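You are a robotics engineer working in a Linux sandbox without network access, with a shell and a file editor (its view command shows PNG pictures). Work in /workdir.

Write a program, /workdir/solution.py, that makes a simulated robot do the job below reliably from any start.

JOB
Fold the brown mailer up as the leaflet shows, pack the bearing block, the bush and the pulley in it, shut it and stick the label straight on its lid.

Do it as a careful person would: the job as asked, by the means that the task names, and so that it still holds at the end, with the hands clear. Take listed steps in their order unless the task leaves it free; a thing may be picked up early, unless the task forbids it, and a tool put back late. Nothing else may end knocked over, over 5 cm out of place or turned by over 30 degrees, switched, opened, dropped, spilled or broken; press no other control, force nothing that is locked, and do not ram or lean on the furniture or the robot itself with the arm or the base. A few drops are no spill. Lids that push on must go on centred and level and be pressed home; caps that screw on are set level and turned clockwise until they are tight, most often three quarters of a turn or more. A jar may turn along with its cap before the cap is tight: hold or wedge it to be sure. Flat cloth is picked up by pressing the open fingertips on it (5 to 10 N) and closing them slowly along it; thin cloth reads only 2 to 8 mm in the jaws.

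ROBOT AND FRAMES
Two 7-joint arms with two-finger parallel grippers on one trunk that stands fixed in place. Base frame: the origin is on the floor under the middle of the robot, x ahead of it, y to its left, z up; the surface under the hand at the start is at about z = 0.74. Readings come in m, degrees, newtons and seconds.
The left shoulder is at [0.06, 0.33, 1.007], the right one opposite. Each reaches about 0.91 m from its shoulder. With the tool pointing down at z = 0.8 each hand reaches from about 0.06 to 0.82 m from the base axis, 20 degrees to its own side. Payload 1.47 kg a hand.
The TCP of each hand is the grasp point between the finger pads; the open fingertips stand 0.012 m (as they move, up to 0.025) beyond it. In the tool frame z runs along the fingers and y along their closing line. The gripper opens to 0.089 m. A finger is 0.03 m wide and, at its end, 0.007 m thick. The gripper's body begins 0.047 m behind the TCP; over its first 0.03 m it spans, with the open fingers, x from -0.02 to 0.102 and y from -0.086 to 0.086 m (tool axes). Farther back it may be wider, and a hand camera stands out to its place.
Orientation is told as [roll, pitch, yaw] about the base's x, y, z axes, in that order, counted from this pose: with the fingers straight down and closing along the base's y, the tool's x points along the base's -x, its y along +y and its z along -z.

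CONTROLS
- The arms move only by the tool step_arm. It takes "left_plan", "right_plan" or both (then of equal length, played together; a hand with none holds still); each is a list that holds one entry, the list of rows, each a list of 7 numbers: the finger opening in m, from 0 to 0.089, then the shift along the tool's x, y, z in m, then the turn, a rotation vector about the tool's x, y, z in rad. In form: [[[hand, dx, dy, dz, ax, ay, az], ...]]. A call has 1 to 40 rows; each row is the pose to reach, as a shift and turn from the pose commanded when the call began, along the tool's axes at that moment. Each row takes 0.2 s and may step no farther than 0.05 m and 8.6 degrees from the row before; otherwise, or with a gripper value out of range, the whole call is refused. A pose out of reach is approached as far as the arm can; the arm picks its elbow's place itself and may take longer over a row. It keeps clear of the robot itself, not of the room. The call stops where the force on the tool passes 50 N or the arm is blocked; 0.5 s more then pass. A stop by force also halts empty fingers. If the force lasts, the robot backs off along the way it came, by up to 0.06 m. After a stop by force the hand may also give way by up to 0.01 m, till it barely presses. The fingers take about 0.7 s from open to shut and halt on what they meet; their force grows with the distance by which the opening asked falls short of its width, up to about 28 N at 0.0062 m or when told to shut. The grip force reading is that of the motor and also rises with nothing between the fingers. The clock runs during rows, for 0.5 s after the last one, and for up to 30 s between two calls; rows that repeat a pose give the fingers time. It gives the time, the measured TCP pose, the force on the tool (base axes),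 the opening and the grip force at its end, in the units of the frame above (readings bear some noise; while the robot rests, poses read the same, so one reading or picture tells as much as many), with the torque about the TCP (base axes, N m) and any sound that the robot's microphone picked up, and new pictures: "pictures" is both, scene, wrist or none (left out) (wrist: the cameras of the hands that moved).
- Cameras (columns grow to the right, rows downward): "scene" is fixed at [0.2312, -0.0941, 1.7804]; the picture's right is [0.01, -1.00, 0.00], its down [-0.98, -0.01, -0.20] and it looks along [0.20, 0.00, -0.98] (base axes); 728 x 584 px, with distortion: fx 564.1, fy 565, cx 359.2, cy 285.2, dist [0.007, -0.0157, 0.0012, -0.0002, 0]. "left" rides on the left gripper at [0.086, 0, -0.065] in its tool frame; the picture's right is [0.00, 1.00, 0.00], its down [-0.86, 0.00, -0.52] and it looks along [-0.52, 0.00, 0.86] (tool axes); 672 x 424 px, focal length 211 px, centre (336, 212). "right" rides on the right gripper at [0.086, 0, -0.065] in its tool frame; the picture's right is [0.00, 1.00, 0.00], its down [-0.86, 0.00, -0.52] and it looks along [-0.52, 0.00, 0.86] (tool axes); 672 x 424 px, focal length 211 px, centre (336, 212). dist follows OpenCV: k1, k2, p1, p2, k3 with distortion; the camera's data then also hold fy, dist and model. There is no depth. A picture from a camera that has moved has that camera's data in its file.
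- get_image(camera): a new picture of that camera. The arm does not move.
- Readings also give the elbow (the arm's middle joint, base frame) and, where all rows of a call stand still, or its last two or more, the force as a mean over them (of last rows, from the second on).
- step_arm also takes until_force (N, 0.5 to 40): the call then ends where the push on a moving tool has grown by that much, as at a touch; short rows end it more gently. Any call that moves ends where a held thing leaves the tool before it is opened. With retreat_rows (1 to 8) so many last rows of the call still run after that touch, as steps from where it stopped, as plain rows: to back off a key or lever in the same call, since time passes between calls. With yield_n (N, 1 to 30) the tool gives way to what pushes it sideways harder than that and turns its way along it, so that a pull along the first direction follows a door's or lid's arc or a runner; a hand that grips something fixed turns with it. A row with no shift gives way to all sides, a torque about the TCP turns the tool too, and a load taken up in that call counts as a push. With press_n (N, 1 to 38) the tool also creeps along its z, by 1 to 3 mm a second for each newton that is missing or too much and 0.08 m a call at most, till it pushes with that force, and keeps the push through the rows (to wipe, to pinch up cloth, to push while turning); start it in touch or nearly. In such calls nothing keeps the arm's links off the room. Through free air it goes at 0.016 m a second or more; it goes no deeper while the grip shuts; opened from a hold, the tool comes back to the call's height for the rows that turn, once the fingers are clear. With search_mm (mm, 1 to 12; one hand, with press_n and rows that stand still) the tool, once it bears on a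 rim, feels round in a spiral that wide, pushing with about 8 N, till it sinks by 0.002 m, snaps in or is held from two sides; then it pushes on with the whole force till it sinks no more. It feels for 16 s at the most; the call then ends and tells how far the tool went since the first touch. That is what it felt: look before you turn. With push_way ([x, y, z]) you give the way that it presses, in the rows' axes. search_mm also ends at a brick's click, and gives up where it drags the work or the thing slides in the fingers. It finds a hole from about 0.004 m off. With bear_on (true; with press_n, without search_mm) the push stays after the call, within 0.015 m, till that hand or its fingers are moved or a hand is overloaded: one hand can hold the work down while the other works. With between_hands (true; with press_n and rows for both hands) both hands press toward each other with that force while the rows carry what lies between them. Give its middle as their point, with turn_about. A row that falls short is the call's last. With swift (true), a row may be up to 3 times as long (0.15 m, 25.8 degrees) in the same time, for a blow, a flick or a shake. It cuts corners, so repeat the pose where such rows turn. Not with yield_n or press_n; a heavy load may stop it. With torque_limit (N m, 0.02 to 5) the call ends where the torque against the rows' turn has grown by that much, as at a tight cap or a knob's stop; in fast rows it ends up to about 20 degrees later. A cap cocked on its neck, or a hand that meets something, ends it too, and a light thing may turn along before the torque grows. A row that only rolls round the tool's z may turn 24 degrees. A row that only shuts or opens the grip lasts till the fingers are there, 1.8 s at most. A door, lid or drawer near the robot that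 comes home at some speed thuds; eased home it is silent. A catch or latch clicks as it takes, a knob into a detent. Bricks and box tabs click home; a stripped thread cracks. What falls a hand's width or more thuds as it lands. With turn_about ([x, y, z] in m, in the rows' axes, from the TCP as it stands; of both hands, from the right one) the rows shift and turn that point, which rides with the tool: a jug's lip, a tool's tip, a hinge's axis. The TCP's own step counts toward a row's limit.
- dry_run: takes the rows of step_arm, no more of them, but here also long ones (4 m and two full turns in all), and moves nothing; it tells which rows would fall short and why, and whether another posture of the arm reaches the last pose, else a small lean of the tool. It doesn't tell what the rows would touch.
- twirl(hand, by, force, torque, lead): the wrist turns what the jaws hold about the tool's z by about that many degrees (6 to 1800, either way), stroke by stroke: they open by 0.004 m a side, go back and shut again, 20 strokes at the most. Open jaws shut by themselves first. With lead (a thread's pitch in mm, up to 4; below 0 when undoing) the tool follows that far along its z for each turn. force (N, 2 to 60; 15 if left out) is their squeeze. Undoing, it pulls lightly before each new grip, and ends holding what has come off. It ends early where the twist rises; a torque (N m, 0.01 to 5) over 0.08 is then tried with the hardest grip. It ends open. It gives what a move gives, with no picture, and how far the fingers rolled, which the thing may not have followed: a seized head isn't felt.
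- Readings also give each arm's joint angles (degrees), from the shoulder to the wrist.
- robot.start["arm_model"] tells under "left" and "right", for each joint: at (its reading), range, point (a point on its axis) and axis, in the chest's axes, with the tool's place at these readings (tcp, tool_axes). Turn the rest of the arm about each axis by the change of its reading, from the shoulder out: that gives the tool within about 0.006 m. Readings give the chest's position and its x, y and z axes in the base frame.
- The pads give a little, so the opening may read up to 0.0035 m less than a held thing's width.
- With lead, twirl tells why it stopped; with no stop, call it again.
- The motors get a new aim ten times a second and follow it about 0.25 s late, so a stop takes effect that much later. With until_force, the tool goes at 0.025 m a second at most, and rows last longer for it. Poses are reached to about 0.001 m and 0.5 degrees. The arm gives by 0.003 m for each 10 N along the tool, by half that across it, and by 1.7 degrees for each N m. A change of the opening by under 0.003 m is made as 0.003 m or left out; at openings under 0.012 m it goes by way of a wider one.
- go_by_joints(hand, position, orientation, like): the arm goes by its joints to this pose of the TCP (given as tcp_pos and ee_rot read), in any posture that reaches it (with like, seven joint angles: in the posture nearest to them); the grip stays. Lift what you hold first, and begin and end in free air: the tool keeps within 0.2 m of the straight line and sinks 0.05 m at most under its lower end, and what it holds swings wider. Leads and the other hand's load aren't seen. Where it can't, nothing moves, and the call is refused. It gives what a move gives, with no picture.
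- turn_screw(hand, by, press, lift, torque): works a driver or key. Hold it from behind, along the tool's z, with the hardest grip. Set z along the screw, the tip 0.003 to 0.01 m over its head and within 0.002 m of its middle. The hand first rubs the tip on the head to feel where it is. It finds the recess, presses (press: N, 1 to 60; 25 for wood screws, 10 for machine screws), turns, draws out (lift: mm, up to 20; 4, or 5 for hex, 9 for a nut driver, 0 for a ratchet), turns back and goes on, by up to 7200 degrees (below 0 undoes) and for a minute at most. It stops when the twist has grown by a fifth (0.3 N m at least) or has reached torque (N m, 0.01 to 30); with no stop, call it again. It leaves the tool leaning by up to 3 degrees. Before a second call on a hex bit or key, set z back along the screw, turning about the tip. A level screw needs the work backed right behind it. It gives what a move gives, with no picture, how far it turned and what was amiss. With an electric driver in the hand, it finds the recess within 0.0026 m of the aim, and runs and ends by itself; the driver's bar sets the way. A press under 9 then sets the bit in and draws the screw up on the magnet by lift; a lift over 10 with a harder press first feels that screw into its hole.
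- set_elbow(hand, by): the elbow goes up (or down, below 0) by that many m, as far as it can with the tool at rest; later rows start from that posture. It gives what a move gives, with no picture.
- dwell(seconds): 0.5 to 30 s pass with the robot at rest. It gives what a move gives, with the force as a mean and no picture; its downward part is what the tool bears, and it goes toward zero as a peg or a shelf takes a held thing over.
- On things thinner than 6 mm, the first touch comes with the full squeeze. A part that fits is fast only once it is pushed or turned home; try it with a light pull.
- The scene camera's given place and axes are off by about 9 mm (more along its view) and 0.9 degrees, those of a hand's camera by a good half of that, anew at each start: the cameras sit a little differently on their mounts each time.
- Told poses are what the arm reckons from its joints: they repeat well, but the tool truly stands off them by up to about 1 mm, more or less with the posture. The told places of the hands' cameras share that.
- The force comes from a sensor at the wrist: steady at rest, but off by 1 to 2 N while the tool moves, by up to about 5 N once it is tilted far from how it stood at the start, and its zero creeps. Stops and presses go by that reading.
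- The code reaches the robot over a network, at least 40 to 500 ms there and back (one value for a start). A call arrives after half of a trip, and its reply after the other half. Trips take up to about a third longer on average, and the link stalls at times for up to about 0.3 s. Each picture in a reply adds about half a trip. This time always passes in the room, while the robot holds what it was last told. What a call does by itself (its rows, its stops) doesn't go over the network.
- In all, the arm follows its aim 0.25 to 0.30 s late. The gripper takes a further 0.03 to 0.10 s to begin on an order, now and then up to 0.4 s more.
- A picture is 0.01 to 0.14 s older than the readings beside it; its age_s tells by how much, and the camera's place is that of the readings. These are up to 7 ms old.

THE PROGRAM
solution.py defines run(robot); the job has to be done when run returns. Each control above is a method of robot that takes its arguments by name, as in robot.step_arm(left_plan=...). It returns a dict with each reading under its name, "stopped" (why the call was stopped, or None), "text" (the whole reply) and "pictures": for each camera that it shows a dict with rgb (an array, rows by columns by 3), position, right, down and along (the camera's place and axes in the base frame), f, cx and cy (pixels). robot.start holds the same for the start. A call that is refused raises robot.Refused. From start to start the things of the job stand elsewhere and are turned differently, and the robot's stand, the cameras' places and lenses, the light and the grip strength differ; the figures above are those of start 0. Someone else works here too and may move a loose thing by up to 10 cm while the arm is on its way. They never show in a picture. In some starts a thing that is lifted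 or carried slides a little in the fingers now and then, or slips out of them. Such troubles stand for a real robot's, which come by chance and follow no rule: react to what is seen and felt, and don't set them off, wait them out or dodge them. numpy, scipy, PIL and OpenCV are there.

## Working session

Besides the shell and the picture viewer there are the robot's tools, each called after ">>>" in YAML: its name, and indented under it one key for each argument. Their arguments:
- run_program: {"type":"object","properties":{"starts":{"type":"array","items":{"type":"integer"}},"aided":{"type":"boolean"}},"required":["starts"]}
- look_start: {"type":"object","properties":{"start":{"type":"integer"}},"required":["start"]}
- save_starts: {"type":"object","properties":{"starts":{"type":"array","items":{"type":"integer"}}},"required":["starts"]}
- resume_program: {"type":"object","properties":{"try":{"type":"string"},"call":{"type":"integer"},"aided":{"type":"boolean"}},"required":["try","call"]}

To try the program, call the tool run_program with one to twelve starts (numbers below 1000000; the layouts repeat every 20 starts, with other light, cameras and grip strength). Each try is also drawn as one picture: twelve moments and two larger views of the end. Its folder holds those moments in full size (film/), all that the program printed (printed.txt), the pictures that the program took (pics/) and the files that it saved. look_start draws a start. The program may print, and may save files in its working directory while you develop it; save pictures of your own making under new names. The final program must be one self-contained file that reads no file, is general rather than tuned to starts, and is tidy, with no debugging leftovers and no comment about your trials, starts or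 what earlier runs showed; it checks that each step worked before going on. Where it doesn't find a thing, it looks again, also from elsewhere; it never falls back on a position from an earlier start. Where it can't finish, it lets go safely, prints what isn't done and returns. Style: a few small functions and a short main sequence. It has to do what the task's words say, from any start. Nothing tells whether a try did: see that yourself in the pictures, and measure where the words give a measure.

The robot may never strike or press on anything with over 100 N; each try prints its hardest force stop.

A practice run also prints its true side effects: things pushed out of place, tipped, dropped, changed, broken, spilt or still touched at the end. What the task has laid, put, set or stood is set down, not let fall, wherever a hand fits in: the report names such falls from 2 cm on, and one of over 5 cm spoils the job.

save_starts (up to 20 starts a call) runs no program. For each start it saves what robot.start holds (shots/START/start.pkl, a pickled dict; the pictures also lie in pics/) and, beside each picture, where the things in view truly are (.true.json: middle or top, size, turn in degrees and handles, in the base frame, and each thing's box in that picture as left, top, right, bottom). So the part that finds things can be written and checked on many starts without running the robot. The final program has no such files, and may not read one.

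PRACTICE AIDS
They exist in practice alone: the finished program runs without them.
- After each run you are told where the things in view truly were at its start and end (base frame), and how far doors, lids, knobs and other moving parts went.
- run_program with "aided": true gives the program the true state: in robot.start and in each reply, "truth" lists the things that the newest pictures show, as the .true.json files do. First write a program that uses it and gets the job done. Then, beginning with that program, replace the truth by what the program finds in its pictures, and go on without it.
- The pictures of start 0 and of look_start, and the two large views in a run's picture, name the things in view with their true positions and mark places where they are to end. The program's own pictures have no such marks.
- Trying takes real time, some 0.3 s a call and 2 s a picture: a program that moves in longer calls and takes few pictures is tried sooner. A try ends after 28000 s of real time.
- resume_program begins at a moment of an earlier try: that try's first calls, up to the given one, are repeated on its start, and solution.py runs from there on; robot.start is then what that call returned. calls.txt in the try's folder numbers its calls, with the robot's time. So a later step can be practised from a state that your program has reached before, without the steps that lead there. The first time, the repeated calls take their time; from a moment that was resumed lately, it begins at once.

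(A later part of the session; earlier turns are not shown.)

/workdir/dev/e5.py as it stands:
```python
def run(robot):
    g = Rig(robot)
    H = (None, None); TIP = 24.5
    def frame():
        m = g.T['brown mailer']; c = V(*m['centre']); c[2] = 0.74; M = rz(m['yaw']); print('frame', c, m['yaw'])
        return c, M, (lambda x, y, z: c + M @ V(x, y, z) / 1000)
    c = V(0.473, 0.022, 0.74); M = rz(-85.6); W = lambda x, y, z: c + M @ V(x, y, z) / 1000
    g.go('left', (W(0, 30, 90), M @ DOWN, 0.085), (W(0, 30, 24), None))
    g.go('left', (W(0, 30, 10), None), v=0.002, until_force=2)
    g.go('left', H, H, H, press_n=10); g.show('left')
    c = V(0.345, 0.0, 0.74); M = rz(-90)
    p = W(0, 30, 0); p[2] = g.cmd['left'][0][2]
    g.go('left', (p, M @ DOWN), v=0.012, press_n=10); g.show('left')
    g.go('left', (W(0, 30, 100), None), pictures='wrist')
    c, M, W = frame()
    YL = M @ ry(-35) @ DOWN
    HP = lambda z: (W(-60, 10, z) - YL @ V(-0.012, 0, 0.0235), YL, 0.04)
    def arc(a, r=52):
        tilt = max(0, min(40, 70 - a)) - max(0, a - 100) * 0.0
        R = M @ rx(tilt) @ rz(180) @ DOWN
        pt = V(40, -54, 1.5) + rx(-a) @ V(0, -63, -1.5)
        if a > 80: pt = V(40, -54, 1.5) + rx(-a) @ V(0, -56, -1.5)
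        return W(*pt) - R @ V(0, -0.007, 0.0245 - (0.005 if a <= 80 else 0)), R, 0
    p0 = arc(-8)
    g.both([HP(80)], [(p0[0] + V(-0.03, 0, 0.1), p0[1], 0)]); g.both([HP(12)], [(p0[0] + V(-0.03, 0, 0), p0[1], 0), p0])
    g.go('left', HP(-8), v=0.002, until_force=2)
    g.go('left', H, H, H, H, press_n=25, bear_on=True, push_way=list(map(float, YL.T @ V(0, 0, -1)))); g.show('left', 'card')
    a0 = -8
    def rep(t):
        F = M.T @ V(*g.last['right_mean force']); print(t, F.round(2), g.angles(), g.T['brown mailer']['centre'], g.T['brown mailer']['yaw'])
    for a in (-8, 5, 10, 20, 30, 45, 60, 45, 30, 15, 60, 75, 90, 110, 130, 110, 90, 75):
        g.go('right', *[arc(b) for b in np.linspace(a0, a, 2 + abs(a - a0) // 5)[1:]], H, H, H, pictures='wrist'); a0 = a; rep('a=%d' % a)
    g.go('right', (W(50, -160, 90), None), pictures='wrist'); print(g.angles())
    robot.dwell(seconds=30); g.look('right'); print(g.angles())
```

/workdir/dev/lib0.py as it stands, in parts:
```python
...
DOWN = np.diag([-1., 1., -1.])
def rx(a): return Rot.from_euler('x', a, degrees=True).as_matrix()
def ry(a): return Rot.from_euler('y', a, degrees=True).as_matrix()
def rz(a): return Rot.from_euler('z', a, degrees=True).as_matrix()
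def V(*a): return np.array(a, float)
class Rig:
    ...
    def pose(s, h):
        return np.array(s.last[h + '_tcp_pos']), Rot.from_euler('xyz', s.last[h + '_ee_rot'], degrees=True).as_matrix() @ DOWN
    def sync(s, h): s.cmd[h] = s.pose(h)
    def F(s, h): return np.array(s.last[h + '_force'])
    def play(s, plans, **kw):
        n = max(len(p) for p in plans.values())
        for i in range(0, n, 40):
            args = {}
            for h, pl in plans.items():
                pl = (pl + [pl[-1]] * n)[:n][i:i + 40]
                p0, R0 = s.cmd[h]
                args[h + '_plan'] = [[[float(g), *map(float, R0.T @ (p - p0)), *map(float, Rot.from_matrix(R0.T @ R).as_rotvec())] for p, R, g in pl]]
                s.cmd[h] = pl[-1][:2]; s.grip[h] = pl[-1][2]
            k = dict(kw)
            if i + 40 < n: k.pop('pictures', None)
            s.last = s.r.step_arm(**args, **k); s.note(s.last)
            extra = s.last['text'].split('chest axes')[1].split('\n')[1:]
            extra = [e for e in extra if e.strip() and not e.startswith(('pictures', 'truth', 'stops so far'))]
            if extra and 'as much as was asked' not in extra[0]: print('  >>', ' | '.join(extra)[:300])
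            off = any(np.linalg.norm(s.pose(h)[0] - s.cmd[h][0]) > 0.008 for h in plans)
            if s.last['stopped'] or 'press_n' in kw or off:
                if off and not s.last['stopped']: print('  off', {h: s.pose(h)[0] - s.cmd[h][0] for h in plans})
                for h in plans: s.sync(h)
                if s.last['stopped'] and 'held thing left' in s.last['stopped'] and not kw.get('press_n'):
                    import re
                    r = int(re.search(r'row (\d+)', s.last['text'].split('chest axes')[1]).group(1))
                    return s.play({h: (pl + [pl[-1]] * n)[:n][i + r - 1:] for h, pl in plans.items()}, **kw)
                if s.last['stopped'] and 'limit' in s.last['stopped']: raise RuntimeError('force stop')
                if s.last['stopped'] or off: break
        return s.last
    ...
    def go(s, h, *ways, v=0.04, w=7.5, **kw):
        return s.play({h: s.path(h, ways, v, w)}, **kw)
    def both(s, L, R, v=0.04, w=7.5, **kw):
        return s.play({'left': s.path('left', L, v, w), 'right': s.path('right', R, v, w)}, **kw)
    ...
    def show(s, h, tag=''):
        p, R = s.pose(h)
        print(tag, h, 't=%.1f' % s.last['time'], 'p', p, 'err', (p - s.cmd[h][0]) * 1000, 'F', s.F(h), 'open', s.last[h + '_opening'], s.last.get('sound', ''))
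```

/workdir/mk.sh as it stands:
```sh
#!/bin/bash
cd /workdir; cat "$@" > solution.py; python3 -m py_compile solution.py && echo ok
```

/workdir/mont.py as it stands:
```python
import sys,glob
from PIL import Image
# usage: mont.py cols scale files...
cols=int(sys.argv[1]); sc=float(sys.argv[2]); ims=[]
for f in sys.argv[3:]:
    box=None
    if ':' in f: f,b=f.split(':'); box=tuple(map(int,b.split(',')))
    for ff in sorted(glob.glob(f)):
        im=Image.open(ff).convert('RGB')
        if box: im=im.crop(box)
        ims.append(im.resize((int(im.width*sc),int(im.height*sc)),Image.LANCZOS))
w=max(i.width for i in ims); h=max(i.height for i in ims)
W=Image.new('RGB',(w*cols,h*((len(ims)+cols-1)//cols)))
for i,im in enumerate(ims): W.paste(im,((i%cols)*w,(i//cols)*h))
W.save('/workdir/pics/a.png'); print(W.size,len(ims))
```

```bash
cd /workdir; cat > dev/e6.py <<'E'
def run(robot):
    g = Rig(robot)
    H = (None, None); TIP = 24.5
    M = rz(-90)
    g.go('left', (V(0.47, 0.03, 0.85), M @ DOWN, 0.0))
    sg = -1
    for name, R, op in (('flat', DOWN, 0), ('p15', ry(-15) @ DOWN, 0), ('p30', ry(-30) @ DOWN, 0), ('p45', ry(-45) @ DOWN, 0), ('p45o', ry(-45) @ DOWN, 0.07), ('p60', ry(-60) @ DOWN, 0), ('r25', rx(25) @ DOWN, 0)):
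        R = M @ R
        c = V(*g.T['brown mailer']['centre']) + V(0.05, 0, 0)
        low = max((R @ V(sx * 0.016, sy * (0.007 + op / 2), 0.0245))[2] * -1 for sx in (-1, 1) for sy in (-1, 1))
        p = V(c[0], c[1], 0.743 + low)
        g.go('left', (p + V(0, 0, 0.03), R, op), H, H, (p + V(0, 0, 0.003), R))
        g.go('left', (p - V(0, 0, 0.012), R), v=0.002, until_force=2); dz = g.pose('left')[0][2] - p[2]
        g.go('left', H, H, H, press_n=8, push_way=list(map(float, R.T @ V(0, 0, -1))), pictures='wrist')
        a = V(*g.T['brown mailer']['centre']); b = g.pose('left')[0]
        g.go('left', (g.cmd['left'][0] + V(0.03 * sg, 0, 0), None), v=0.005, press_n=8, push_way=list(map(float, R.T @ V(0, 0, -1))), pictures='wrist')
        print(name, 'dz %.1f' % (dz * 1000), 'hand', g.pose('left')[0] - b, 'card', V(*g.T['brown mailer']['centre']) - a, g.F('left'))
        g.go('left', (g.cmd['left'][0] + V(0, 0, 0.03), None)); g.sync('left'); sg = -sg
E
./mk.sh dev/lib0.py dev/kin.py dev/e6.py
```

```text
ok
```

>>> resume_program:
  try: "007_start17"
  call: 3
  aided: true

```text
start 17: the program ran to its end; ended at 69 s after 36 calls; force stops 0; side effects: none; picture: runs/012_start17/film.png
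truly, at the start (base frame, m): brown mailer middle [0.473, 0.022, 0.741], turned -86.0 degrees; bearing block middle [0.496, 0.302, 0.748], turned 92.0 degrees; brown mailer inside top [0.477, 0.022, 0.743], turned -86.0 degrees; bush middle [0.608, 0.188, 0.748], turned 167.0 degrees; pulley middle [0.346, 0.29, 0.748], turned -176.0 degrees; label middle [0.515, -0.321, 0.815], turned -123.0 degrees; brown mailer left inner wall middle [0.457, 0.22, 0.741], turned to 0.0 degrees (shut 90.0, open 0.0); brown mailer right outer wall middle [0.483, -0.108, 0.741], turned to -0.0 degrees (shut 90.0, open 0.0); brown mailer left wall top middle [0.46, 0.186, 0.741], turned to 0.0 degrees (shut 90.0, open 0.0); brown mailer right wall top middle [0.486, -0.142, 0.741], turned to 0.0 degrees (shut 90.0, open 0.0); brown mailer right back ear middle [0.566, -0.09, 0.741], turned to 0.0 degrees (shut 90.0, open 0.0); brown mailer left front ear middle [0.38, 0.134, 0.741], turned to -0.0 degrees (shut 90.0, open 0.0); brown mailer left outer wall middle [0.463, 0.152, 0.741], turned to -0.0 degrees (shut 90.0, open 0.0); brown mailer right inner wall middle [0.489, -0.177, 0.741], turned to 0.0 degrees (shut 90.0, open 0.0); brown mailer right front ear middle [0.398, -0.103, 0.741], turned to -0.0 degrees (shut 90.0, open 0.0); brown mailer back wall middle [0.558, 0.029, 0.741], turned to -0.0 degrees (shut 90.0, open 0.0)
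truly, at the end (base frame, m): brown mailer middle [0.468, 0.017, 0.742], turned -89.0 degrees; bearing block middle [0.496, 0.302, 0.748], turned 92.0 degrees; brown mailer inside top [0.472, 0.017, 0.743], turned -89.0 degrees; bush middle [0.608, 0.188, 0.748], turned 166.0 degrees; pulley middle [0.346, 0.29, 0.748], turned -176.0 degrees; label middle [0.515, -0.321, 0.815], turned -123.0 degrees; brown mailer back wall middle [0.553, 0.018, 0.742], turned to 0.0 degrees (shut 90.0, open 0.0); brown mailer front wall middle [0.382, 0.015, 0.742], turned to 0.0 degrees (shut 90.0, open 0.0); brown mailer left back ear middle [0.55, 0.137, 0.742], turned to 0.1 degrees (shut 90.0, open 0.0); brown mailer right back ear middle [0.554, -0.101, 0.742], turned to 0.0 degrees (shut 90.0, open 0.0); brown mailer lid middle [0.637, 0.019, 0.742], turned to -0.0 degrees (shut 90.0, open 0.0); brown mailer left outer wall middle [0.466, 0.147, 0.742], turned to -0.0 degrees (shut 90.0, open 0.0); brown mailer right outer wall middle [0.47, -0.113, 0.742], turned to -0.0 degrees (shut 90.0, open 0.0); brown mailer left wall top middle [0.465, 0.182, 0.742], turned to 0.2 degrees (shut 90.0, open 0.0); brown mailer right wall top middle [0.47, -0.148, 0.742], turned to 0.0 degrees (shut 90.0, open 0.0); brown mailer left lid wing middle [0.636, 0.129, 0.742], turned to 0.1 degrees (shut 90.0, open 0.0)
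truly, parts that move: brown mailer left inner wall turns from 90 (shut) to 0 (open) degrees: 0 at the start, 0 to 0 on the way, 0 at the end; brown mailer right outer wall turns from 90 (shut) to 0 (open) degrees: -0 at the start, -0 to -0 on the way, -0 at the end; brown mailer left wall top turns from 90 (shut) to 0 (open) degrees: 0 at the start, 0 to 0.2 on the way, 0.2 at the end; brown mailer right wall top turns from 90 (shut) to 0 (open) degrees: 0 at the start, 0 to 0 on the way, 0 at the end; brown mailer right back ear turns from 90 (shut) to 0 (open) degrees: 0 at the start, 0 to 0 on the way, 0 at the end; brown mailer left front ear turns from 90 (shut) to 0 (open) degrees: -0 at the start, -0 to -0 on the way, 0 at the end; brown mailer left outer wall turns from 90 (shut) to 0 (open) degrees: -0 at the start, -0 to -0 on the way, -0 at the end; brown mailer right inner wall turns from 90 (shut) to 0 (open) degrees: 0 at the start, 0 to 0 on the way, 0 at the end
flat dz -0.3 hand [-0.0273  0.      0.    ] card [-0.016  0.    -0.001] [2.7 0.9 8.3]
p15 dz -0.7 hand [0.0294 0.0006 0.0003] card [ 0.018 -0.001  0.   ] [-3.   0.3  8.3]
p30 dz -0.8 hand [-0.0275  0.0014  0.    ] card [-0.014  0.    -0.001] [ 2.4 -0.2  6.5]
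p45 dz -0.8 hand [ 0.0292 -0.0007 -0.0001] card [ 0.018 -0.004  0.001] [-1.9  0.1  8.3]
p45o dz -4.8 hand [-0.0263  0.0005 -0.0002] card [-0.013  0.     0.   ] [3.9 0.1 7.3]
  off {'left': array([ 0.0017, -0.0041,  0.0131])}
p60 dz 15.9 hand [ 0.0304  0.001  -0.0004] card [0.019 0.002 0.001] [-1.2  0.4  6.4]
r25 dz -1.4 hand [-0.0272 -0.0008  0.0001] card [-0.019 -0.002  0.   ] [ 2.6 -0.7  5.8]
```

```bash
cd /workdir; python3 - <<'E'
s=open('dev/e5.py').read()
a=s.index("    g.go('left', (W(0, 30, 90)"); b=s.index("    YL = ")
s=s[:a]+"""    g.go('left', (W(0, 300, 90), M @ rz(90) @ DOWN @ rz(0) if 0 else M @ rz(-90) @ DOWN if 0 else M @ DOWN, 0.0))
    g.go('left', (W(0, 295, 26.0), None))
    g.go('left', (W(0, 160, 25.5), None), v=0.01)
    g.go('left', (W(-80, 30, 130), None), pictures='wrist')
    c, M, W = frame()
    assert c[0] < 0.36
"""+s[b:]
open('dev/e5.py','w').write(s)
E
./mk.sh dev/lib0.py dev/kin.py dev/e5.py
```

```text
ok
```

>>> resume_program:
  try: "007_start17"
  call: 3
  aided: true

```text
start 17: the program crashed; ended at 23 s after 4 calls; force stops 0; side effects: none; picture: runs/013_start17/film.png
truly, at the start (base frame, m): brown mailer middle [0.473, 0.022, 0.741], turned -86.0 degrees; bearing block middle [0.496, 0.302, 0.748], turned 92.0 degrees; brown mailer inside top [0.477, 0.022, 0.743], turned -86.0 degrees; bush middle [0.608, 0.188, 0.748], turned 167.0 degrees; pulley middle [0.346, 0.29, 0.748], turned -176.0 degrees; label middle [0.515, -0.321, 0.815], turned -123.0 degrees; brown mailer left inner wall middle [0.457, 0.22, 0.741], turned to 0.0 degrees (shut 90.0, open 0.0); brown mailer right outer wall middle [0.483, -0.108, 0.741], turned to -0.0 degrees (shut 90.0, open 0.0); brown mailer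 left wall top middle [0.46, 0.186, 0.741], turned to 0.0 degrees (shut 90.0, open 0.0); brown mailer right wall top middle [0.486, -0.142, 0.741], turned to 0.0 degrees (shut 90.0, open 0.0); brown mailer right back ear middle [0.566, -0.09, 0.741], turned to 0.0 degrees (shut 90.0, open 0.0); brown mailer left front ear middle [0.38, 0.134, 0.741], turned to -0.0 degrees (shut 90.0, open 0.0); brown mailer left outer wall middle [0.463, 0.152, 0.741], turned to -0.0 degrees (shut 90.0, open 0.0); brown mailer right inner wall middle [0.489, -0.177, 0.741], turned to 0.0 degrees (shut 90.0, open 0.0); brown mailer right front ear middle [0.398, -0.103, 0.741], turned to -0.0 degrees (shut 90.0, open 0.0); brown mailer back wall middle [0.558, 0.029, 0.741], turned to -0.0 degrees (shut 90.0, open 0.0)
truly, at the end (base frame, m): brown mailer middle [0.473, 0.022, 0.742], turned -86.0 degrees; bearing block middle [0.496, 0.302, 0.748], turned 92.0 degrees; brown mailer inside top [0.476, 0.022, 0.743], turned -86.0 degrees; bush middle [0.608, 0.188, 0.748], turned 167.0 degrees; pulley middle [0.346, 0.29, 0.748], turned -176.0 degrees; label middle [0.515, -0.321, 0.815], turned -123.0 degrees; brown mailer left outer wall middle [0.462, 0.151, 0.742], turned to 0.0 degrees (shut 90.0, open 0.0); brown mailer left back ear middle [0.547, 0.147, 0.742], turned to 0.0 degrees (shut 90.0, open 0.0); brown mailer left wall top middle [0.46, 0.186, 0.742], turned to -0.0 degrees (shut 90.0, open 0.0); brown mailer back wall middle [0.558, 0.029, 0.741], turned to 0.0 degrees (shut 90.0, open 0.0); brown mailer left front ear middle [0.379, 0.134, 0.742], turned to 0.0 degrees (shut 90.0, open 0.0); brown mailer left inner wall middle [0.457, 0.22, 0.742], turned to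 -0.0 degrees (shut 90.0, open 0.0); brown mailer front wall middle [0.388, 0.015, 0.742], turned to 0.0 degrees (shut 90.0, open 0.0); brown mailer left lid wing middle [0.633, 0.145, 0.742], turned to 0.1 degrees (shut 90.0, open 0.0); brown mailer lid middle [0.641, 0.035, 0.742], turned to 0.0 degrees (shut 90.0, open 0.0); brown mailer right back ear middle [0.566, -0.09, 0.742], turned to 0.0 degrees (shut 90.0, open 0.0)
truly, parts that move: brown mailer left inner wall turns from 90 (shut) to 0 (open) degrees: 0 at the start, 0 to 0 on the way, -0 at the end; brown mailer right outer wall turns from 90 (shut) to 0 (open) degrees: -0 at the start, -0 to -0 on the way, -0 at the end; brown mailer left wall top turns from 90 (shut) to 0 (open) degrees: 0 at the start, 0 to 0 on the way, -0 at the end; brown mailer right wall top turns from 90 (shut) to 0 (open) degrees: 0 at the start, 0 to 0 on the way, 0 at the end; brown mailer right back ear turns from 90 (shut) to 0 (open) degrees: 0 at the start, 0 to 0 on the way, 0 at the end; brown mailer left front ear turns from 90 (shut) to 0 (open) degrees: -0 at the start, -0 to -0 on the way, 0 at the end; brown mailer left outer wall turns from 90 (shut) to 0 (open) degrees: -0 at the start, -0 to -0 on the way, 0 at the end; brown mailer right inner wall turns from 90 (shut) to 0 (open) degrees: 0 at the start, 0 to 0 on the way, 0 at the end
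  off {'left': array([-0.0417,  0.0274,  0.0213])}
  off {'left': array([-0.0361,  0.0272,  0.0814])}
frame [0.473 0.022 0.74 ] -86.0
Traceback (most recent call last):
  File "solution.py", line 122, in run
    assert c[0] < 0.36
           ^^^^^^^^^^^
AssertionError
```

```bash
cd /workdir; python3 - <<'E'
s=open('dev/e5.py').read()
a=s.index("    g.go('left', (W(0, 300, 90)"); b=s.index("    g.go('left', (W(-80, 30, 130)")
s=s[:a]+"""    g.both([(W(-185, 72, 90), M @ DOWN, 0.0)], [(W(185, 72, 90), M @ rz(180) @ DOWN, 0.0)])
    g.both([(W(-185, 72, 25.3), None)], [(W(185, 72, 25.3), None)])
    M = rz(-90); c = V(0.340, 0.0, 0.74)
    g.both([(W(-185, 57, 25.3), M @ DOWN)], [(W(185, 57, 25.3), M @ rz(180) @ DOWN)], v=0.01)
    g.both([(W(-185, 62, 130), None)], [(W(185, 62, 130), None)])
"""+s[b:]
open('dev/e5.py','w').write(s)
E
./mk.sh dev/lib0.py dev/kin.py dev/e5.py
```

```text
ok
```

>>> resume_program:
  try: "007_start17"
  call: 3
  aided: true

```text
start 17: the program crashed; ended at 25 s after 5 calls; force stops 0; side effects: none; picture: runs/014_start17/film.png
truly, at the start (base frame, m): brown mailer middle [0.473, 0.022, 0.741], turned -86.0 degrees; bearing block middle [0.496, 0.302, 0.748], turned 92.0 degrees; brown mailer inside top [0.477, 0.022, 0.743], turned -86.0 degrees; bush middle [0.608, 0.188, 0.748], turned 167.0 degrees; pulley middle [0.346, 0.29, 0.748], turned -176.0 degrees; label middle [0.515, -0.321, 0.815], turned -123.0 degrees; brown mailer left inner wall middle [0.457, 0.22, 0.741], turned to 0.0 degrees (shut 90.0, open 0.0); brown mailer right outer wall middle [0.483, -0.108, 0.741], turned to -0.0 degrees (shut 90.0, open 0.0); brown mailer left wall top middle [0.46, 0.186, 0.741], turned to 0.0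 degrees (shut 90.0, open 0.0); brown mailer right wall top middle [0.486, -0.142, 0.741], turned to 0.0 degrees (shut 90.0, open 0.0); brown mailer right back ear middle [0.566, -0.09, 0.741], turned to 0.0 degrees (shut 90.0, open 0.0); brown mailer left front ear middle [0.38, 0.134, 0.741], turned to -0.0 degrees (shut 90.0, open 0.0); brown mailer left outer wall middle [0.463, 0.152, 0.741], turned to -0.0 degrees (shut 90.0, open 0.0); brown mailer right inner wall middle [0.489, -0.177, 0.741], turned to 0.0 degrees (shut 90.0, open 0.0); brown mailer right front ear middle [0.398, -0.103, 0.741], turned to -0.0 degrees (shut 90.0, open 0.0); brown mailer back wall middle [0.558, 0.029, 0.741], turned to -0.0 degrees (shut 90.0, open 0.0)
truly, at the end (base frame, m): brown mailer middle [0.402, 0.001, 0.742], turned -83.0 degrees; bearing block middle [0.496, 0.302, 0.748], turned 92.0 degrees; brown mailer inside top [0.406, 0.002, 0.743], turned -83.0 degrees; bush middle [0.602, 0.194, 0.748], turned 160.0 degrees; pulley middle [0.346, 0.29, 0.748], turned -176.0 degrees; label middle [0.515, -0.321, 0.815], turned -123.0 degrees; brown mailer right inner wall middle [0.426, -0.196, 0.741], turned to 0.1 degrees (shut 90.0, open 0.0); brown mailer right wall top middle [0.422, -0.162, 0.742], turned to -0.1 degrees (shut 90.0, open 0.0); brown mailer left outer wall middle [0.387, 0.13, 0.742], turned to 0.0 degrees (shut 90.0, open 0.0); brown mailer right outer wall middle [0.418, -0.128, 0.742], turned to 0.0 degrees (shut 90.0, open 0.0); brown mailer left front ear middle [0.305, 0.109, 0.742], turned to 0.0 degrees (shut 90.0, open 0.0); brown mailer left wall top middle [0.383, 0.165, 0.742], turned to -0.2 degrees (shut 90.0, open 0.0); brown mailer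 right front ear middle [0.333, -0.127, 0.742], turned to 0.0 degrees (shut 90.0, open 0.0); brown mailer front wall middle [0.318, -0.009, 0.742], turned to 0.0 degrees (shut 90.0, open 0.0); brown mailer left back ear middle [0.472, 0.129, 0.742], turned to 0.0 degrees (shut 90.0, open 0.0); brown mailer left inner wall middle [0.378, 0.199, 0.742], turned to 0.2 degrees (shut 90.0, open 0.0)
truly, parts that move: brown mailer left inner wall turns from 90 (shut) to 0 (open) degrees: 0 at the start, 0 to 0.2 on the way, 0.2 at the end; brown mailer right outer wall turns from 90 (shut) to 0 (open) degrees: -0 at the start, -0 to -0 on the way, 0 at the end; brown mailer left wall top turns from 90 (shut) to 0 (open) degrees: 0 at the start, -0.2 to 0 on the way, -0.2 at the end; brown mailer right wall top turns from 90 (shut) to 0 (open) degrees: 0 at the start, -0.1 to 0 on the way, -0.1 at the end; brown mailer right back ear turns from 90 (shut) to 0 (open) degrees: 0 at the start, 0 to 0 on the way, 0 at the end; brown mailer left front ear turns from 90 (shut) to 0 (open) degrees: -0 at the start, -0 to -0 on the way, 0 at the end; brown mailer left outer wall turns from 90 (shut) to 0 (open) degrees: -0 at the start, -0 to -0 on the way, 0 at the end; brown mailer right inner wall turns from 90 (shut) to 0 (open) degrees: 0 at the start, 0 to 0.1 on the way, 0.1 at the end
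frame [0.402 0.001 0.74 ] -83.0
Traceback (most recent call last):
  File "solution.py", line 124, in run
    assert c[0] < 0.36
           ^^^^^^^^^^^
AssertionError
```

```bash
cd /workdir; python3 - <<'E'
s=open('dev/e5.py').read()
s=s.replace("25.3","23.8")
s=s.replace("""    M = rz(-90); c = V(0.340, 0.0, 0.74)
    g.both([(W(-185, 57, 23.8), M @ DOWN)], [(W(185, 57, 23.8), M @ rz(180) @ DOWN)], v=0.01)
""","""    M = rz(-90)
    for x in (0.44, 0.41, 0.38, 0.34):
        c = V(x, 0.0, 0.74)
        g.both([(W(-185, 57, 23.8), M @ DOWN)], [(W(185, 57, 23.8), M @ rz(180) @ DOWN)], v=0.01, pictures='wrist')
        g.show('left'); g.show('right'); print(g.T['brown mailer']['centre'], g.T['brown mailer']['yaw'])
""")
open('dev/e5.py','w').write(s)
E
./mk.sh dev/lib0.py dev/kin.py dev/e5.py
```

```text
ok
```

>>> resume_program:
  try: "007_start17"
  call: 3
  aided: true

```text
start 17: the program crashed; ended at 30 s after 10 calls; force stops 1, the hardest at 50 N; side effects: ship box is still touched; picture: runs/015_start17/film.png
truly, at the start (base frame, m): brown mailer middle [0.473, 0.022, 0.741], turned -86.0 degrees; bearing block middle [0.496, 0.302, 0.748], turned 92.0 degrees; brown mailer inside top [0.477, 0.022, 0.743], turned -86.0 degrees; bush middle [0.608, 0.188, 0.748], turned 167.0 degrees; pulley middle [0.346, 0.29, 0.748], turned -176.0 degrees; label middle [0.515, -0.321, 0.815], turned -123.0 degrees; brown mailer left inner wall middle [0.457, 0.22, 0.741], turned to 0.0 degrees (shut 90.0, open 0.0); brown mailer right outer wall middle [0.483, -0.108, 0.741], turned to -0.0 degrees (shut 90.0, open 0.0); brown mailer left wall top middle [0.46, 0.186, 0.741], turned to 0.0 degrees (shut 90.0, open 0.0); brown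 mailer right wall top middle [0.486, -0.142, 0.741], turned to 0.0 degrees (shut 90.0, open 0.0); brown mailer right back ear middle [0.566, -0.09, 0.741], turned to 0.0 degrees (shut 90.0, open 0.0); brown mailer left front ear middle [0.38, 0.134, 0.741], turned to -0.0 degrees (shut 90.0, open 0.0); brown mailer left outer wall middle [0.463, 0.152, 0.741], turned to -0.0 degrees (shut 90.0, open 0.0); brown mailer right inner wall middle [0.489, -0.177, 0.741], turned to 0.0 degrees (shut 90.0, open 0.0); brown mailer right front ear middle [0.398, -0.103, 0.741], turned to -0.0 degrees (shut 90.0, open 0.0); brown mailer back wall middle [0.558, 0.029, 0.741], turned to -0.0 degrees (shut 90.0, open 0.0)
truly, at the end (base frame, m): brown mailer middle [0.337, 0.009, 0.741], turned -90.0 degrees; bearing block middle [0.496, 0.302, 0.748], turned 92.0 degrees; brown mailer inside top [0.341, 0.009, 0.743], turned -90.0 degrees; bush middle [0.608, 0.188, 0.748], turned 167.0 degrees; pulley middle [0.346, 0.29, 0.748], turned -176.0 degrees; label middle [0.515, -0.321, 0.815], turned -123.0 degrees; brown mailer left outer wall middle [0.337, 0.139, 0.742], turned to 0.1 degrees (shut 90.0, open 0.0); brown mailer left back ear middle [0.421, 0.128, 0.742], turned to 0.1 degrees (shut 90.0, open 0.0); brown mailer left wall top middle [0.337, 0.174, 0.742], turned to 0.0 degrees (shut 90.0, open 0.0); brown mailer front wall middle [0.252, 0.009, 0.742], turned to 0.0 degrees (shut 90.0, open 0.0); brown mailer left front ear middle [0.253, 0.127, 0.742], turned to 0.0 degrees (shut 90.0, open 0.0); brown mailer back wall middle [0.423, 0.009, 0.741], turned to -0.0 degrees (shut 90.0, open 0.0); brown mailer right front ear middle [0.253, -0.11, 0.742], turned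 to 0.0 degrees (shut 90.0, open 0.0); brown mailer left inner wall middle [0.337, 0.208, 0.742], turned to 0.0 degrees (shut 90.0, open 0.0); brown mailer left lid wing middle [0.507, 0.119, 0.742], turned to 0.0 degrees (shut 90.0, open 0.0); brown mailer lid middle [0.507, 0.009, 0.742], turned to 0.0 degrees (shut 90.0, open 0.0)
truly, parts that move: brown mailer left inner wall turns from 90 (shut) to 0 (open) degrees: 0 at the start, 0 to 0 on the way, 0 at the end; brown mailer right outer wall turns from 90 (shut) to 0 (open) degrees: -0 at the start, -0 to -0 on the way, 0 at the end; brown mailer left wall top turns from 90 (shut) to 0 (open) degrees: 0 at the start, 0 to 0 on the way, 0 at the end; brown mailer right wall top turns from 90 (shut) to 0 (open) degrees: 0 at the start, -0.1 to 0 on the way, -0.1 at the end; brown mailer right back ear turns from 90 (shut) to 0 (open) degrees: 0 at the start, 0 to 0 on the way, 0 at the end; brown mailer left front ear turns from 90 (shut) to 0 (open) degrees: -0 at the start, -0 to -0 on the way, 0 at the end; brown mailer left outer wall turns from 90 (shut) to 0 (open) degrees: -0 at the start, -0 to 0.1 on the way, 0.1 at the end; brown mailer right inner wall turns from 90 (shut) to 0 (open) degrees: 0 at the start, 0 to 0.1 on the way, 0.1 at the end
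 left t=18.6 p [0.4968 0.1856 0.7643] err [-0.2  0.6  0.5] F [0.4 0.6 3.2] open 0.0 
 right t=18.6 p [ 0.4966 -0.1844  0.7643] err [-0.4  0.6  0.5] F [1.3 0.9 2.5] open 0.0 
[0.439, 0.009, 0.741] -90.0
 left t=20.1 p [0.4673 0.1852 0.7643] err [0.3 0.2 0.5] F [1.4 0.5 3.7] open 0.0 
 right t=20.1 p [ 0.4667 -0.1848  0.7644] err [-0.3  0.2  0.6] F [ 1.7 -0.7  2.8] open 0.0 
[0.41, 0.009, 0.741] -90.0
 left t=21.5 p [0.4373 0.1854 0.7642] err [0.3 0.4 0.4] F [1.8 0.5 3.4] open 0.0 
 right t=21.5 p [ 0.4368 -0.1848  0.7644] err [-0.2  0.2  0.6] F [ 1.7 -0.6  2.8] open 0.0 
[0.38, 0.009, 0.741] -90.0
 left t=23.1 p [0.3972 0.1856 0.7643] err [0.2 0.6 0.5] F [ 2.1 -0.2  3.6] open 0.0 
 right t=23.1 p [ 0.3969 -0.1852  0.7643] err [-0.1 -0.2  0.5] F [ 1.6 -0.5  2.6] open 0.0 
[0.34, 0.009, 0.741] -90.0
frame [0.337 0.009 0.74 ] -90.0
  >> stopped in row 4 (left hand): the force on the tool passed its limit at 50 N (the readings are from after the stop); the commanded pose is now the measured one
Traceback (most recent call last):
  File "solution.py", line 137, in run
    g.both([HP(80)], [(p0[0] + V(-0.03, 0, 0.1), p0[1], 0)]); g.both([HP(12)], [(p0[0] + V(-0.03, 0, 0), p0[1], 0), p0])
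                                                              ~~~~~~^^^^^^^^^^^^^^^^^^^^^^^^^^^^^^^^^^^^^^^^^^^^^^^^^^^^
  File "solution.py", line 63, in both
    return s.play({'left': s.path('left', L, v, w), 'right': s.path('right', R, v, w)}, **kw)
           ~~~~~~^^^^^^^^^^^^^^^^^^^^^^^^^^^^^^^^^^^^^^^^^^^^^^^^^^^^^^^^^^^^^^^^^^^^^^^^^^^^
  File "solution.py", line 46, in play
    if s.last['stopped'] and 'limit' in s.last['stopped']: raise RuntimeError('force stop')
                                                           ^^^^^^^^^^^^^^^^^^^^^^^^^^^^^^^^
RuntimeError: force stop
```

```bash
cd /workdir; python3 mont.py 2 1.1 runs/015_start17/film/1[01]*.png; cat runs/015_start17/calls.txt | tr '\n' ';'
```

```text
(1408, 440) 2
1 1.7 s step_arm;2 7.3 s go_by_joints;3 13.4 s go_by_joints;4 15.3 s step_arm;5 16.4 s step_arm;6 18.6 s step_arm;7 20.1 s step_arm;8 21.5 s step_arm;9 23.1 s step_arm;10 24.6 s step_arm;11 26.7 s step_arm;12 29.0 s step_arm;13 30.3 s step_arm;
```

View /workdir/pics/a.png

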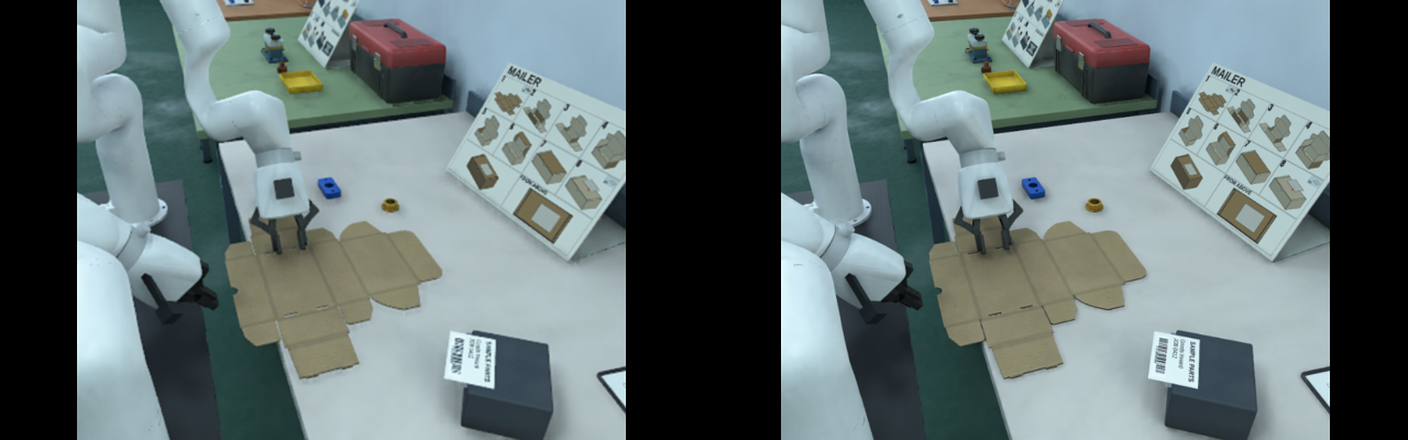

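```bash
cd /workdir; python3 - <<'E'
s=open('dev/e5.py').read()
a=s.index("    c = V(0.473"); b=s.index("    c, M, W = frame()")
s=s[:a]+s[b:]
s=s.replace("V(-0.012, 0, 0.0235)","V(0.014, 0, 0.0235)")
open('dev/e5b.py','w').write(s)
E
./mk.sh dev/lib0.py dev/kin.py dev/e5b.py
```

```text
ok
```

>>> resume_program:
  try: "015_start17"
  call: 11
  aided: true

```text
start 17: the program crashed; ended at 35 s after 5 calls; force stops 0; side effects: ship box is still touched; picture: runs/016_start17/film.png
truly, at the start (base frame, m): brown mailer middle [0.473, 0.022, 0.741], turned -86.0 degrees; bearing block middle [0.496, 0.302, 0.748], turned 92.0 degrees; brown mailer inside top [0.477, 0.022, 0.743], turned -86.0 degrees; bush middle [0.608, 0.188, 0.748], turned 167.0 degrees; pulley middle [0.346, 0.29, 0.748], turned -176.0 degrees; label middle [0.515, -0.321, 0.815], turned -123.0 degrees; brown mailer left inner wall middle [0.457, 0.22, 0.741], turned to 0.0 degrees (shut 90.0, open 0.0); brown mailer right outer wall middle [0.483, -0.108, 0.741], turned to -0.0 degrees (shut 90.0, open 0.0); brown mailer left wall top middle [0.46, 0.186, 0.741], turned to 0.0 degrees (shut 90.0, open 0.0); brown mailer right wall top middle [0.486, -0.142, 0.741], turned to 0.0 degrees (shut 90.0, open 0.0); brown mailer right back ear middle [0.566, -0.09, 0.741], turned to 0.0 degrees (shut 90.0, open 0.0); brown mailer left front ear middle [0.38, 0.134, 0.741], turned to -0.0 degrees (shut 90.0, open 0.0); brown mailer left outer wall middle [0.463, 0.152, 0.741], turned to -0.0 degrees (shut 90.0, open 0.0); brown mailer right inner wall middle [0.489, -0.177, 0.741], turned to 0.0 degrees (shut 90.0, open 0.0); brown mailer right front ear middle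 [0.398, -0.103, 0.741], turned to -0.0 degrees (shut 90.0, open 0.0); brown mailer back wall middle [0.558, 0.029, 0.741], turned to -0.0 degrees (shut 90.0, open 0.0)
truly, at the end (base frame, m): brown mailer middle [0.337, 0.009, 0.741], turned -90.0 degrees; bearing block middle [0.496, 0.302, 0.748], turned 92.0 degrees; brown mailer inside top [0.341, 0.009, 0.743], turned -90.0 degrees; bush middle [0.608, 0.188, 0.748], turned 167.0 degrees; pulley middle [0.346, 0.29, 0.748], turned -176.0 degrees; label middle [0.515, -0.321, 0.815], turned -123.0 degrees; brown mailer left outer wall middle [0.337, 0.139, 0.741], turned to 0.0 degrees (shut 90.0, open 0.0); brown mailer front wall middle [0.252, 0.009, 0.741], turned to 0.0 degrees (shut 90.0, open 0.0); brown mailer left back ear middle [0.421, 0.128, 0.741], turned to 0.0 degrees (shut 90.0, open 0.0); brown mailer back wall middle [0.423, 0.009, 0.741], turned to 0.0 degrees (shut 90.0, open 0.0); brown mailer right front ear middle [0.253, -0.11, 0.742], turned to 0.0 degrees (shut 90.0, open 0.0); brown mailer left wall top middle [0.337, 0.174, 0.742], turned to 0.0 degrees (shut 90.0, open 0.0); brown mailer left front ear middle [0.253, 0.128, 0.741], turned to 0.0 degrees (shut 90.0, open 0.0); brown mailer left inner wall middle [0.337, 0.208, 0.742], turned to 0.0 degrees (shut 90.0, open 0.0); brown mailer left lid wing middle [0.507, 0.119, 0.742], turned to 0.0 degrees (shut 90.0, open 0.0); brown mailer lid middle [0.506, 0.009, 0.742], turned to -0.0 degrees (shut 90.0, open 0.0)
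truly, parts that move: brown mailer left inner wall turns from 90 (shut) to 0 (open) degrees: 0 at the start, 0 to 0 on the way, 0 at the end; brown mailer right outer wall turns from 90 (shut) to 0 (open) degrees: -0 at the start, -0 to -0 on the way, 0 at the end; brown mailer left wall top turns from 90 (shut) to 0 (open) degrees: 0 at the start, 0 to 0 on the way, 0 at the end; brown mailer right wall top turns from 90 (shut) to 0 (open) degrees: 0 at the start, -0.1 to 0 on the way, -0.1 at the end; brown mailer right back ear turns from 90 (shut) to 0 (open) degrees: 0 at the start, 0 to 0 on the way, 0 at the end; brown mailer left front ear turns from 90 (shut) to 0 (open) degrees: -0 at the start, -0 to -0 on the way, 0 at the end; brown mailer left outer wall turns from 90 (shut) to 0 (open) degrees: -0 at the start, -0 to -0 on the way, 0 at the end; brown mailer right inner wall turns from 90 (shut) to 0 (open) degrees: 0 at the start, 0 to 0.1 on the way, 0.1 at the end
frame [0.337 0.009 0.74 ] -90.0
  off {'left': array([-0.0008, -0.001 ,  0.0003]), 'right': array([-0.0294,  0.    ,  0.0094])}
card left t=34.4 p [0.3481 0.0707 0.7701] err [0. 0. 0.] F [-4.4  4.5 25.2] open 0.042 
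  off {'right': array([-0.0214, -0.0002,  0.0067])}
Traceback (most recent call last):
  File "solution.py", line 134, in run
    g.go('right', *[arc(b) for b in np.linspace(a0, a, 2 + abs(a - a0) // 5)[1:]], H, H, H, pictures='wrist'); a0 = a; rep('a=%d' % a)
                                                                                                                       ~~~^^^^^^^^^^^^
  File "solution.py", line 132, in rep
    F = M.T @ V(*g.last['right_mean force']); print(t, F.round(2), g.angles(), g.T['brown mailer']['centre'], g.T['brown mailer']['yaw'])
                 ~~~~~~^^^^^^^^^^^^^^^^^^^^
KeyError: 'right_mean force'
```

```bash
cd /workdir; python3 - <<'E'
s=open('dev/lib0.py').read()
s=s.replace("""print('  off', {h: s.pose(h)[0] - s.cmd[h][0] for h in plans})""","""print('  off', {h: (s.pose(h)[0] - s.cmd[h][0], s.last[h + '_joint angles']) for h in plans}, [l for l in s.last['text'].split('\\n') if not l.startswith(('left_', 'right_', 'chest', 'time'))])""")
open('dev/lib0.py','w').write(s)
s=open('dev/e5b.py').read()
s=s.replace("min(40, 70 - a)","min(28, 70 - a)").replace("g.last['right_mean force']","g.last.get('right_mean force', g.last['right_force'])")
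open('dev/e5b.py','w').write(s)
E
./mk.sh dev/lib0.py dev/kin.py dev/e5b.py
```

```text
ok
```

>>> resume_program:
  try: "015_start17"
  call: 11
  aided: true

```text
start 17: the program ran to its end; ended at 105 s after 25 calls; force stops 0; side effects: ship box is still touched; picture: runs/017_start17/film.png
truly, at the start (base frame, m): brown mailer middle [0.473, 0.022, 0.741], turned -86.0 degrees; bearing block middle [0.496, 0.302, 0.748], turned 92.0 degrees; brown mailer inside top [0.477, 0.022, 0.743], turned -86.0 degrees; bush middle [0.608, 0.188, 0.748], turned 167.0 degrees; pulley middle [0.346, 0.29, 0.748], turned -176.0 degrees; label middle [0.515, -0.321, 0.815], turned -123.0 degrees; brown mailer left inner wall middle [0.457, 0.22, 0.741], turned to 0.0 degrees (shut 90.0, open 0.0); brown mailer right outer wall middle [0.483, -0.108, 0.741], turned to -0.0 degrees (shut 90.0, open 0.0); brown mailer left wall top middle [0.46, 0.186, 0.741], turned to 0.0 degrees (shut 90.0, open 0.0); brown mailer right wall top middle [0.486, -0.142, 0.741], turned to 0.0 degrees (shut 90.0, open 0.0); brown mailer right back ear middle [0.566, -0.09, 0.741], turned to 0.0 degrees (shut 90.0, open 0.0); brown mailer left front ear middle [0.38, 0.134, 0.741], turned to -0.0 degrees (shut 90.0, open 0.0); brown mailer left outer wall middle [0.463, 0.152, 0.741], turned to -0.0 degrees (shut 90.0, open 0.0); brown mailer right inner wall middle [0.489, -0.177, 0.741], turned to 0.0 degrees (shut 90.0, open 0.0); brown mailer right front ear middle [0.398, -0.103, 0.741], turned to -0.0 degrees (shut 90.0, open 0.0); brown mailer back wall middle [0.558, 0.029, 0.741], turned to -0.0 degrees (shut 90.0, open 0.0)
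truly, at the end (base frame, m): brown mailer middle [0.341, 0.009, 0.741], turned -90.0 degrees; bearing block middle [0.496, 0.302, 0.748], turned 92.0 degrees; brown mailer inside top [0.345, 0.009, 0.743], turned -90.0 degrees; bush middle [0.608, 0.188, 0.748], turned 167.0 degrees; pulley middle [0.346, 0.29, 0.748], turned -176.0 degrees; label middle [0.515, -0.321, 0.815], turned -123.0 degrees; brown mailer left outer wall middle [0.341, 0.139, 0.742], turned to 0.0 degrees (shut 90.0, open 0.0); brown mailer left back ear middle [0.425, 0.128, 0.742], turned to 0.0 degrees (shut 90.0, open 0.0); brown mailer back wall middle [0.427, 0.009, 0.741], turned to 0.0 degrees (shut 90.0, open 0.0); brown mailer left wall top middle [0.341, 0.174, 0.742], turned to 0.0 degrees (shut 90.0, open 0.0); brown mailer left front ear middle [0.257, 0.128, 0.742], turned to 0.0 degrees (shut 90.0, open 0.0); brown mailer front wall middle [0.256, 0.009, 0.742], turned to 0.9 degrees (shut 90.0, open 0.0); brown mailer right front ear middle [0.257, -0.11, 0.742], turned to 0.0 degrees (shut 90.0, open 0.0); brown mailer left inner wall middle [0.341, 0.208, 0.742], turned to -0.0 degrees (shut 90.0, open 0.0); brown mailer left lid wing middle [0.511, 0.119, 0.742], turned to 0.0 degrees (shut 90.0, open 0.0); brown mailer lid middle [0.511, 0.009, 0.742], turned to -0.0 degrees (shut 90.0, open 0.0)
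truly, parts that move: brown mailer left inner wall turns from 90 (shut) to 0 (open) degrees: 0 at the start, 0 to 0 on the way, -0 at the end; brown mailer right outer wall turns from 90 (shut) to 0 (open) degrees: -0 at the start, -0 to -0 on the way, 0 at the end; brown mailer left wall top turns from 90 (shut) to 0 (open) degrees: 0 at the start, 0 to 0 on the way, 0 at the end; brown mailer right wall top turns from 90 (shut) to 0 (open) degrees: 0 at the start, -0.1 to 0 on the way, -0.1 at the end; brown mailer right back ear turns from 90 (shut) to 0 (open) degrees: 0 at the start, 0 to 0 on the way, 0 at the end; brown mailer left front ear turns from 90 (shut) to 0 (open) degrees: -0 at the start, -0 to -0 on the way, 0 at the end; brown mailer left outer wall turns from 90 (shut) to 0 (open) degrees: -0 at the start, -0 to -0 on the way, 0 at the end; brown mailer right inner wall turns from 90 (shut) to 0 (open) degrees: 0 at the start, 0 to 0.1 on the way, 0.1 at the end
frame [0.337 0.009 0.74 ] -90.0
card left t=33.8 p [0.3478 0.0707 0.7703] err [0. 0. 0.] F [-4.2  4.2 26.7] open 0.042 
a=-8 [ 0.49  0.18 -0.06] {} [0.34, 0.01, 0.741] -90.0
a=5 [ 0.51  0.25 -0.26] {'front wall': 0.9} [0.34, 0.01, 0.741] -90.0
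a=10 [ 0.31  0.21 -0.25] {'front wall': 0.9} [0.34, 0.01, 0.741] -90.0
a=20 [ 0.26  0.44 -0.22] {'front wall': 0.9} [0.34, 0.01, 0.741] -90.0
a=30 [ 0.34  0.13 -0.24] {'front wall': 0.9} [0.34, 0.01, 0.741] -90.0
a=45 [ 0.39  0.19 -0.17] {'front wall': 0.9} [0.34, 0.01, 0.741] -90.0
a=60 [ 0.21 -0.08 -0.2 ] {'front wall': 0.9} [0.34, 0.01, 0.741] -90.0
a=45 [ 0.11  0.33 -0.01] {'front wall': 0.9} [0.34, 0.009, 0.741] -90.0
a=30 [0.34 0.28 0.15] {'front wall': 0.9} [0.341, 0.009, 0.741] -90.0
a=15 [ 0.24  0.29 -0.12] {'front wall': 0.9} [0.341, 0.009, 0.741] -90.0
a=60 [ 0.27  0.04 -0.11] {'front wall': 0.9} [0.341, 0.009, 0.741] -90.0
a=75 [-0.11  0.1  -0.25] {'front wall': 0.9} [0.341, 0.009, 0.741] -90.0
a=90 [ 0.03 -0.12 -0.11] {'front wall': 0.9} [0.341, 0.009, 0.741] -90.0
a=110 [-0.19 -0.05 -0.28] {'front wall': 0.9} [0.341, 0.009, 0.741] -90.0
a=130 [ 0.14 -0.11 -0.2 ] {'front wall': 0.9} [0.341, 0.009, 0.741] -90.0
a=110 [ 0.3  -0.04 -0.19] {'front wall': 0.9} [0.341, 0.009, 0.741] -90.0
a=90 [-0.13  0.02 -0.22] {'front wall': 0.9} [0.341, 0.009, 0.741] -90.0
a=75 [-0.3   0.2  -0.37] {'front wall': 0.9} [0.341, 0.009, 0.741] -90.0
{'front wall': 0.9}
{'front wall': 0.9}
```

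```bash
cd /workdir; python3 - <<'E'
s=open('dev/e5b.py').read()
a=s.index("        pt = V(40, -54"); b=s.index("    p0 = arc")
s=s[:a]+"""        pt = V(40, -52, 1.5) + rx(-a) @ V(0, -54, -1.5)
        return W(*pt) - R @ V(0, -0.007, 0.0245), R, 0
"""+s[b:]
s=s.replace("arc(-8)","arc(-30)").replace("a0 = -8","a0 = -30").replace("(-8, 5, 10, 20, 30, 45, 60, 45, 30, 15, 60, 75, 90, 110, 130, 110, 90, 75)","(-20, -10, 0, 10, 20, 30, 45, 30, 20, 10, 0, 45, 60, 75, 90, 75, 60, 45, 90, 110, 130, 110, 90, 75)")
open('dev/e5b.py','w').write(s)
E
./mk.sh dev/lib0.py dev/kin.py dev/e5b.py
```

```text
ok
```

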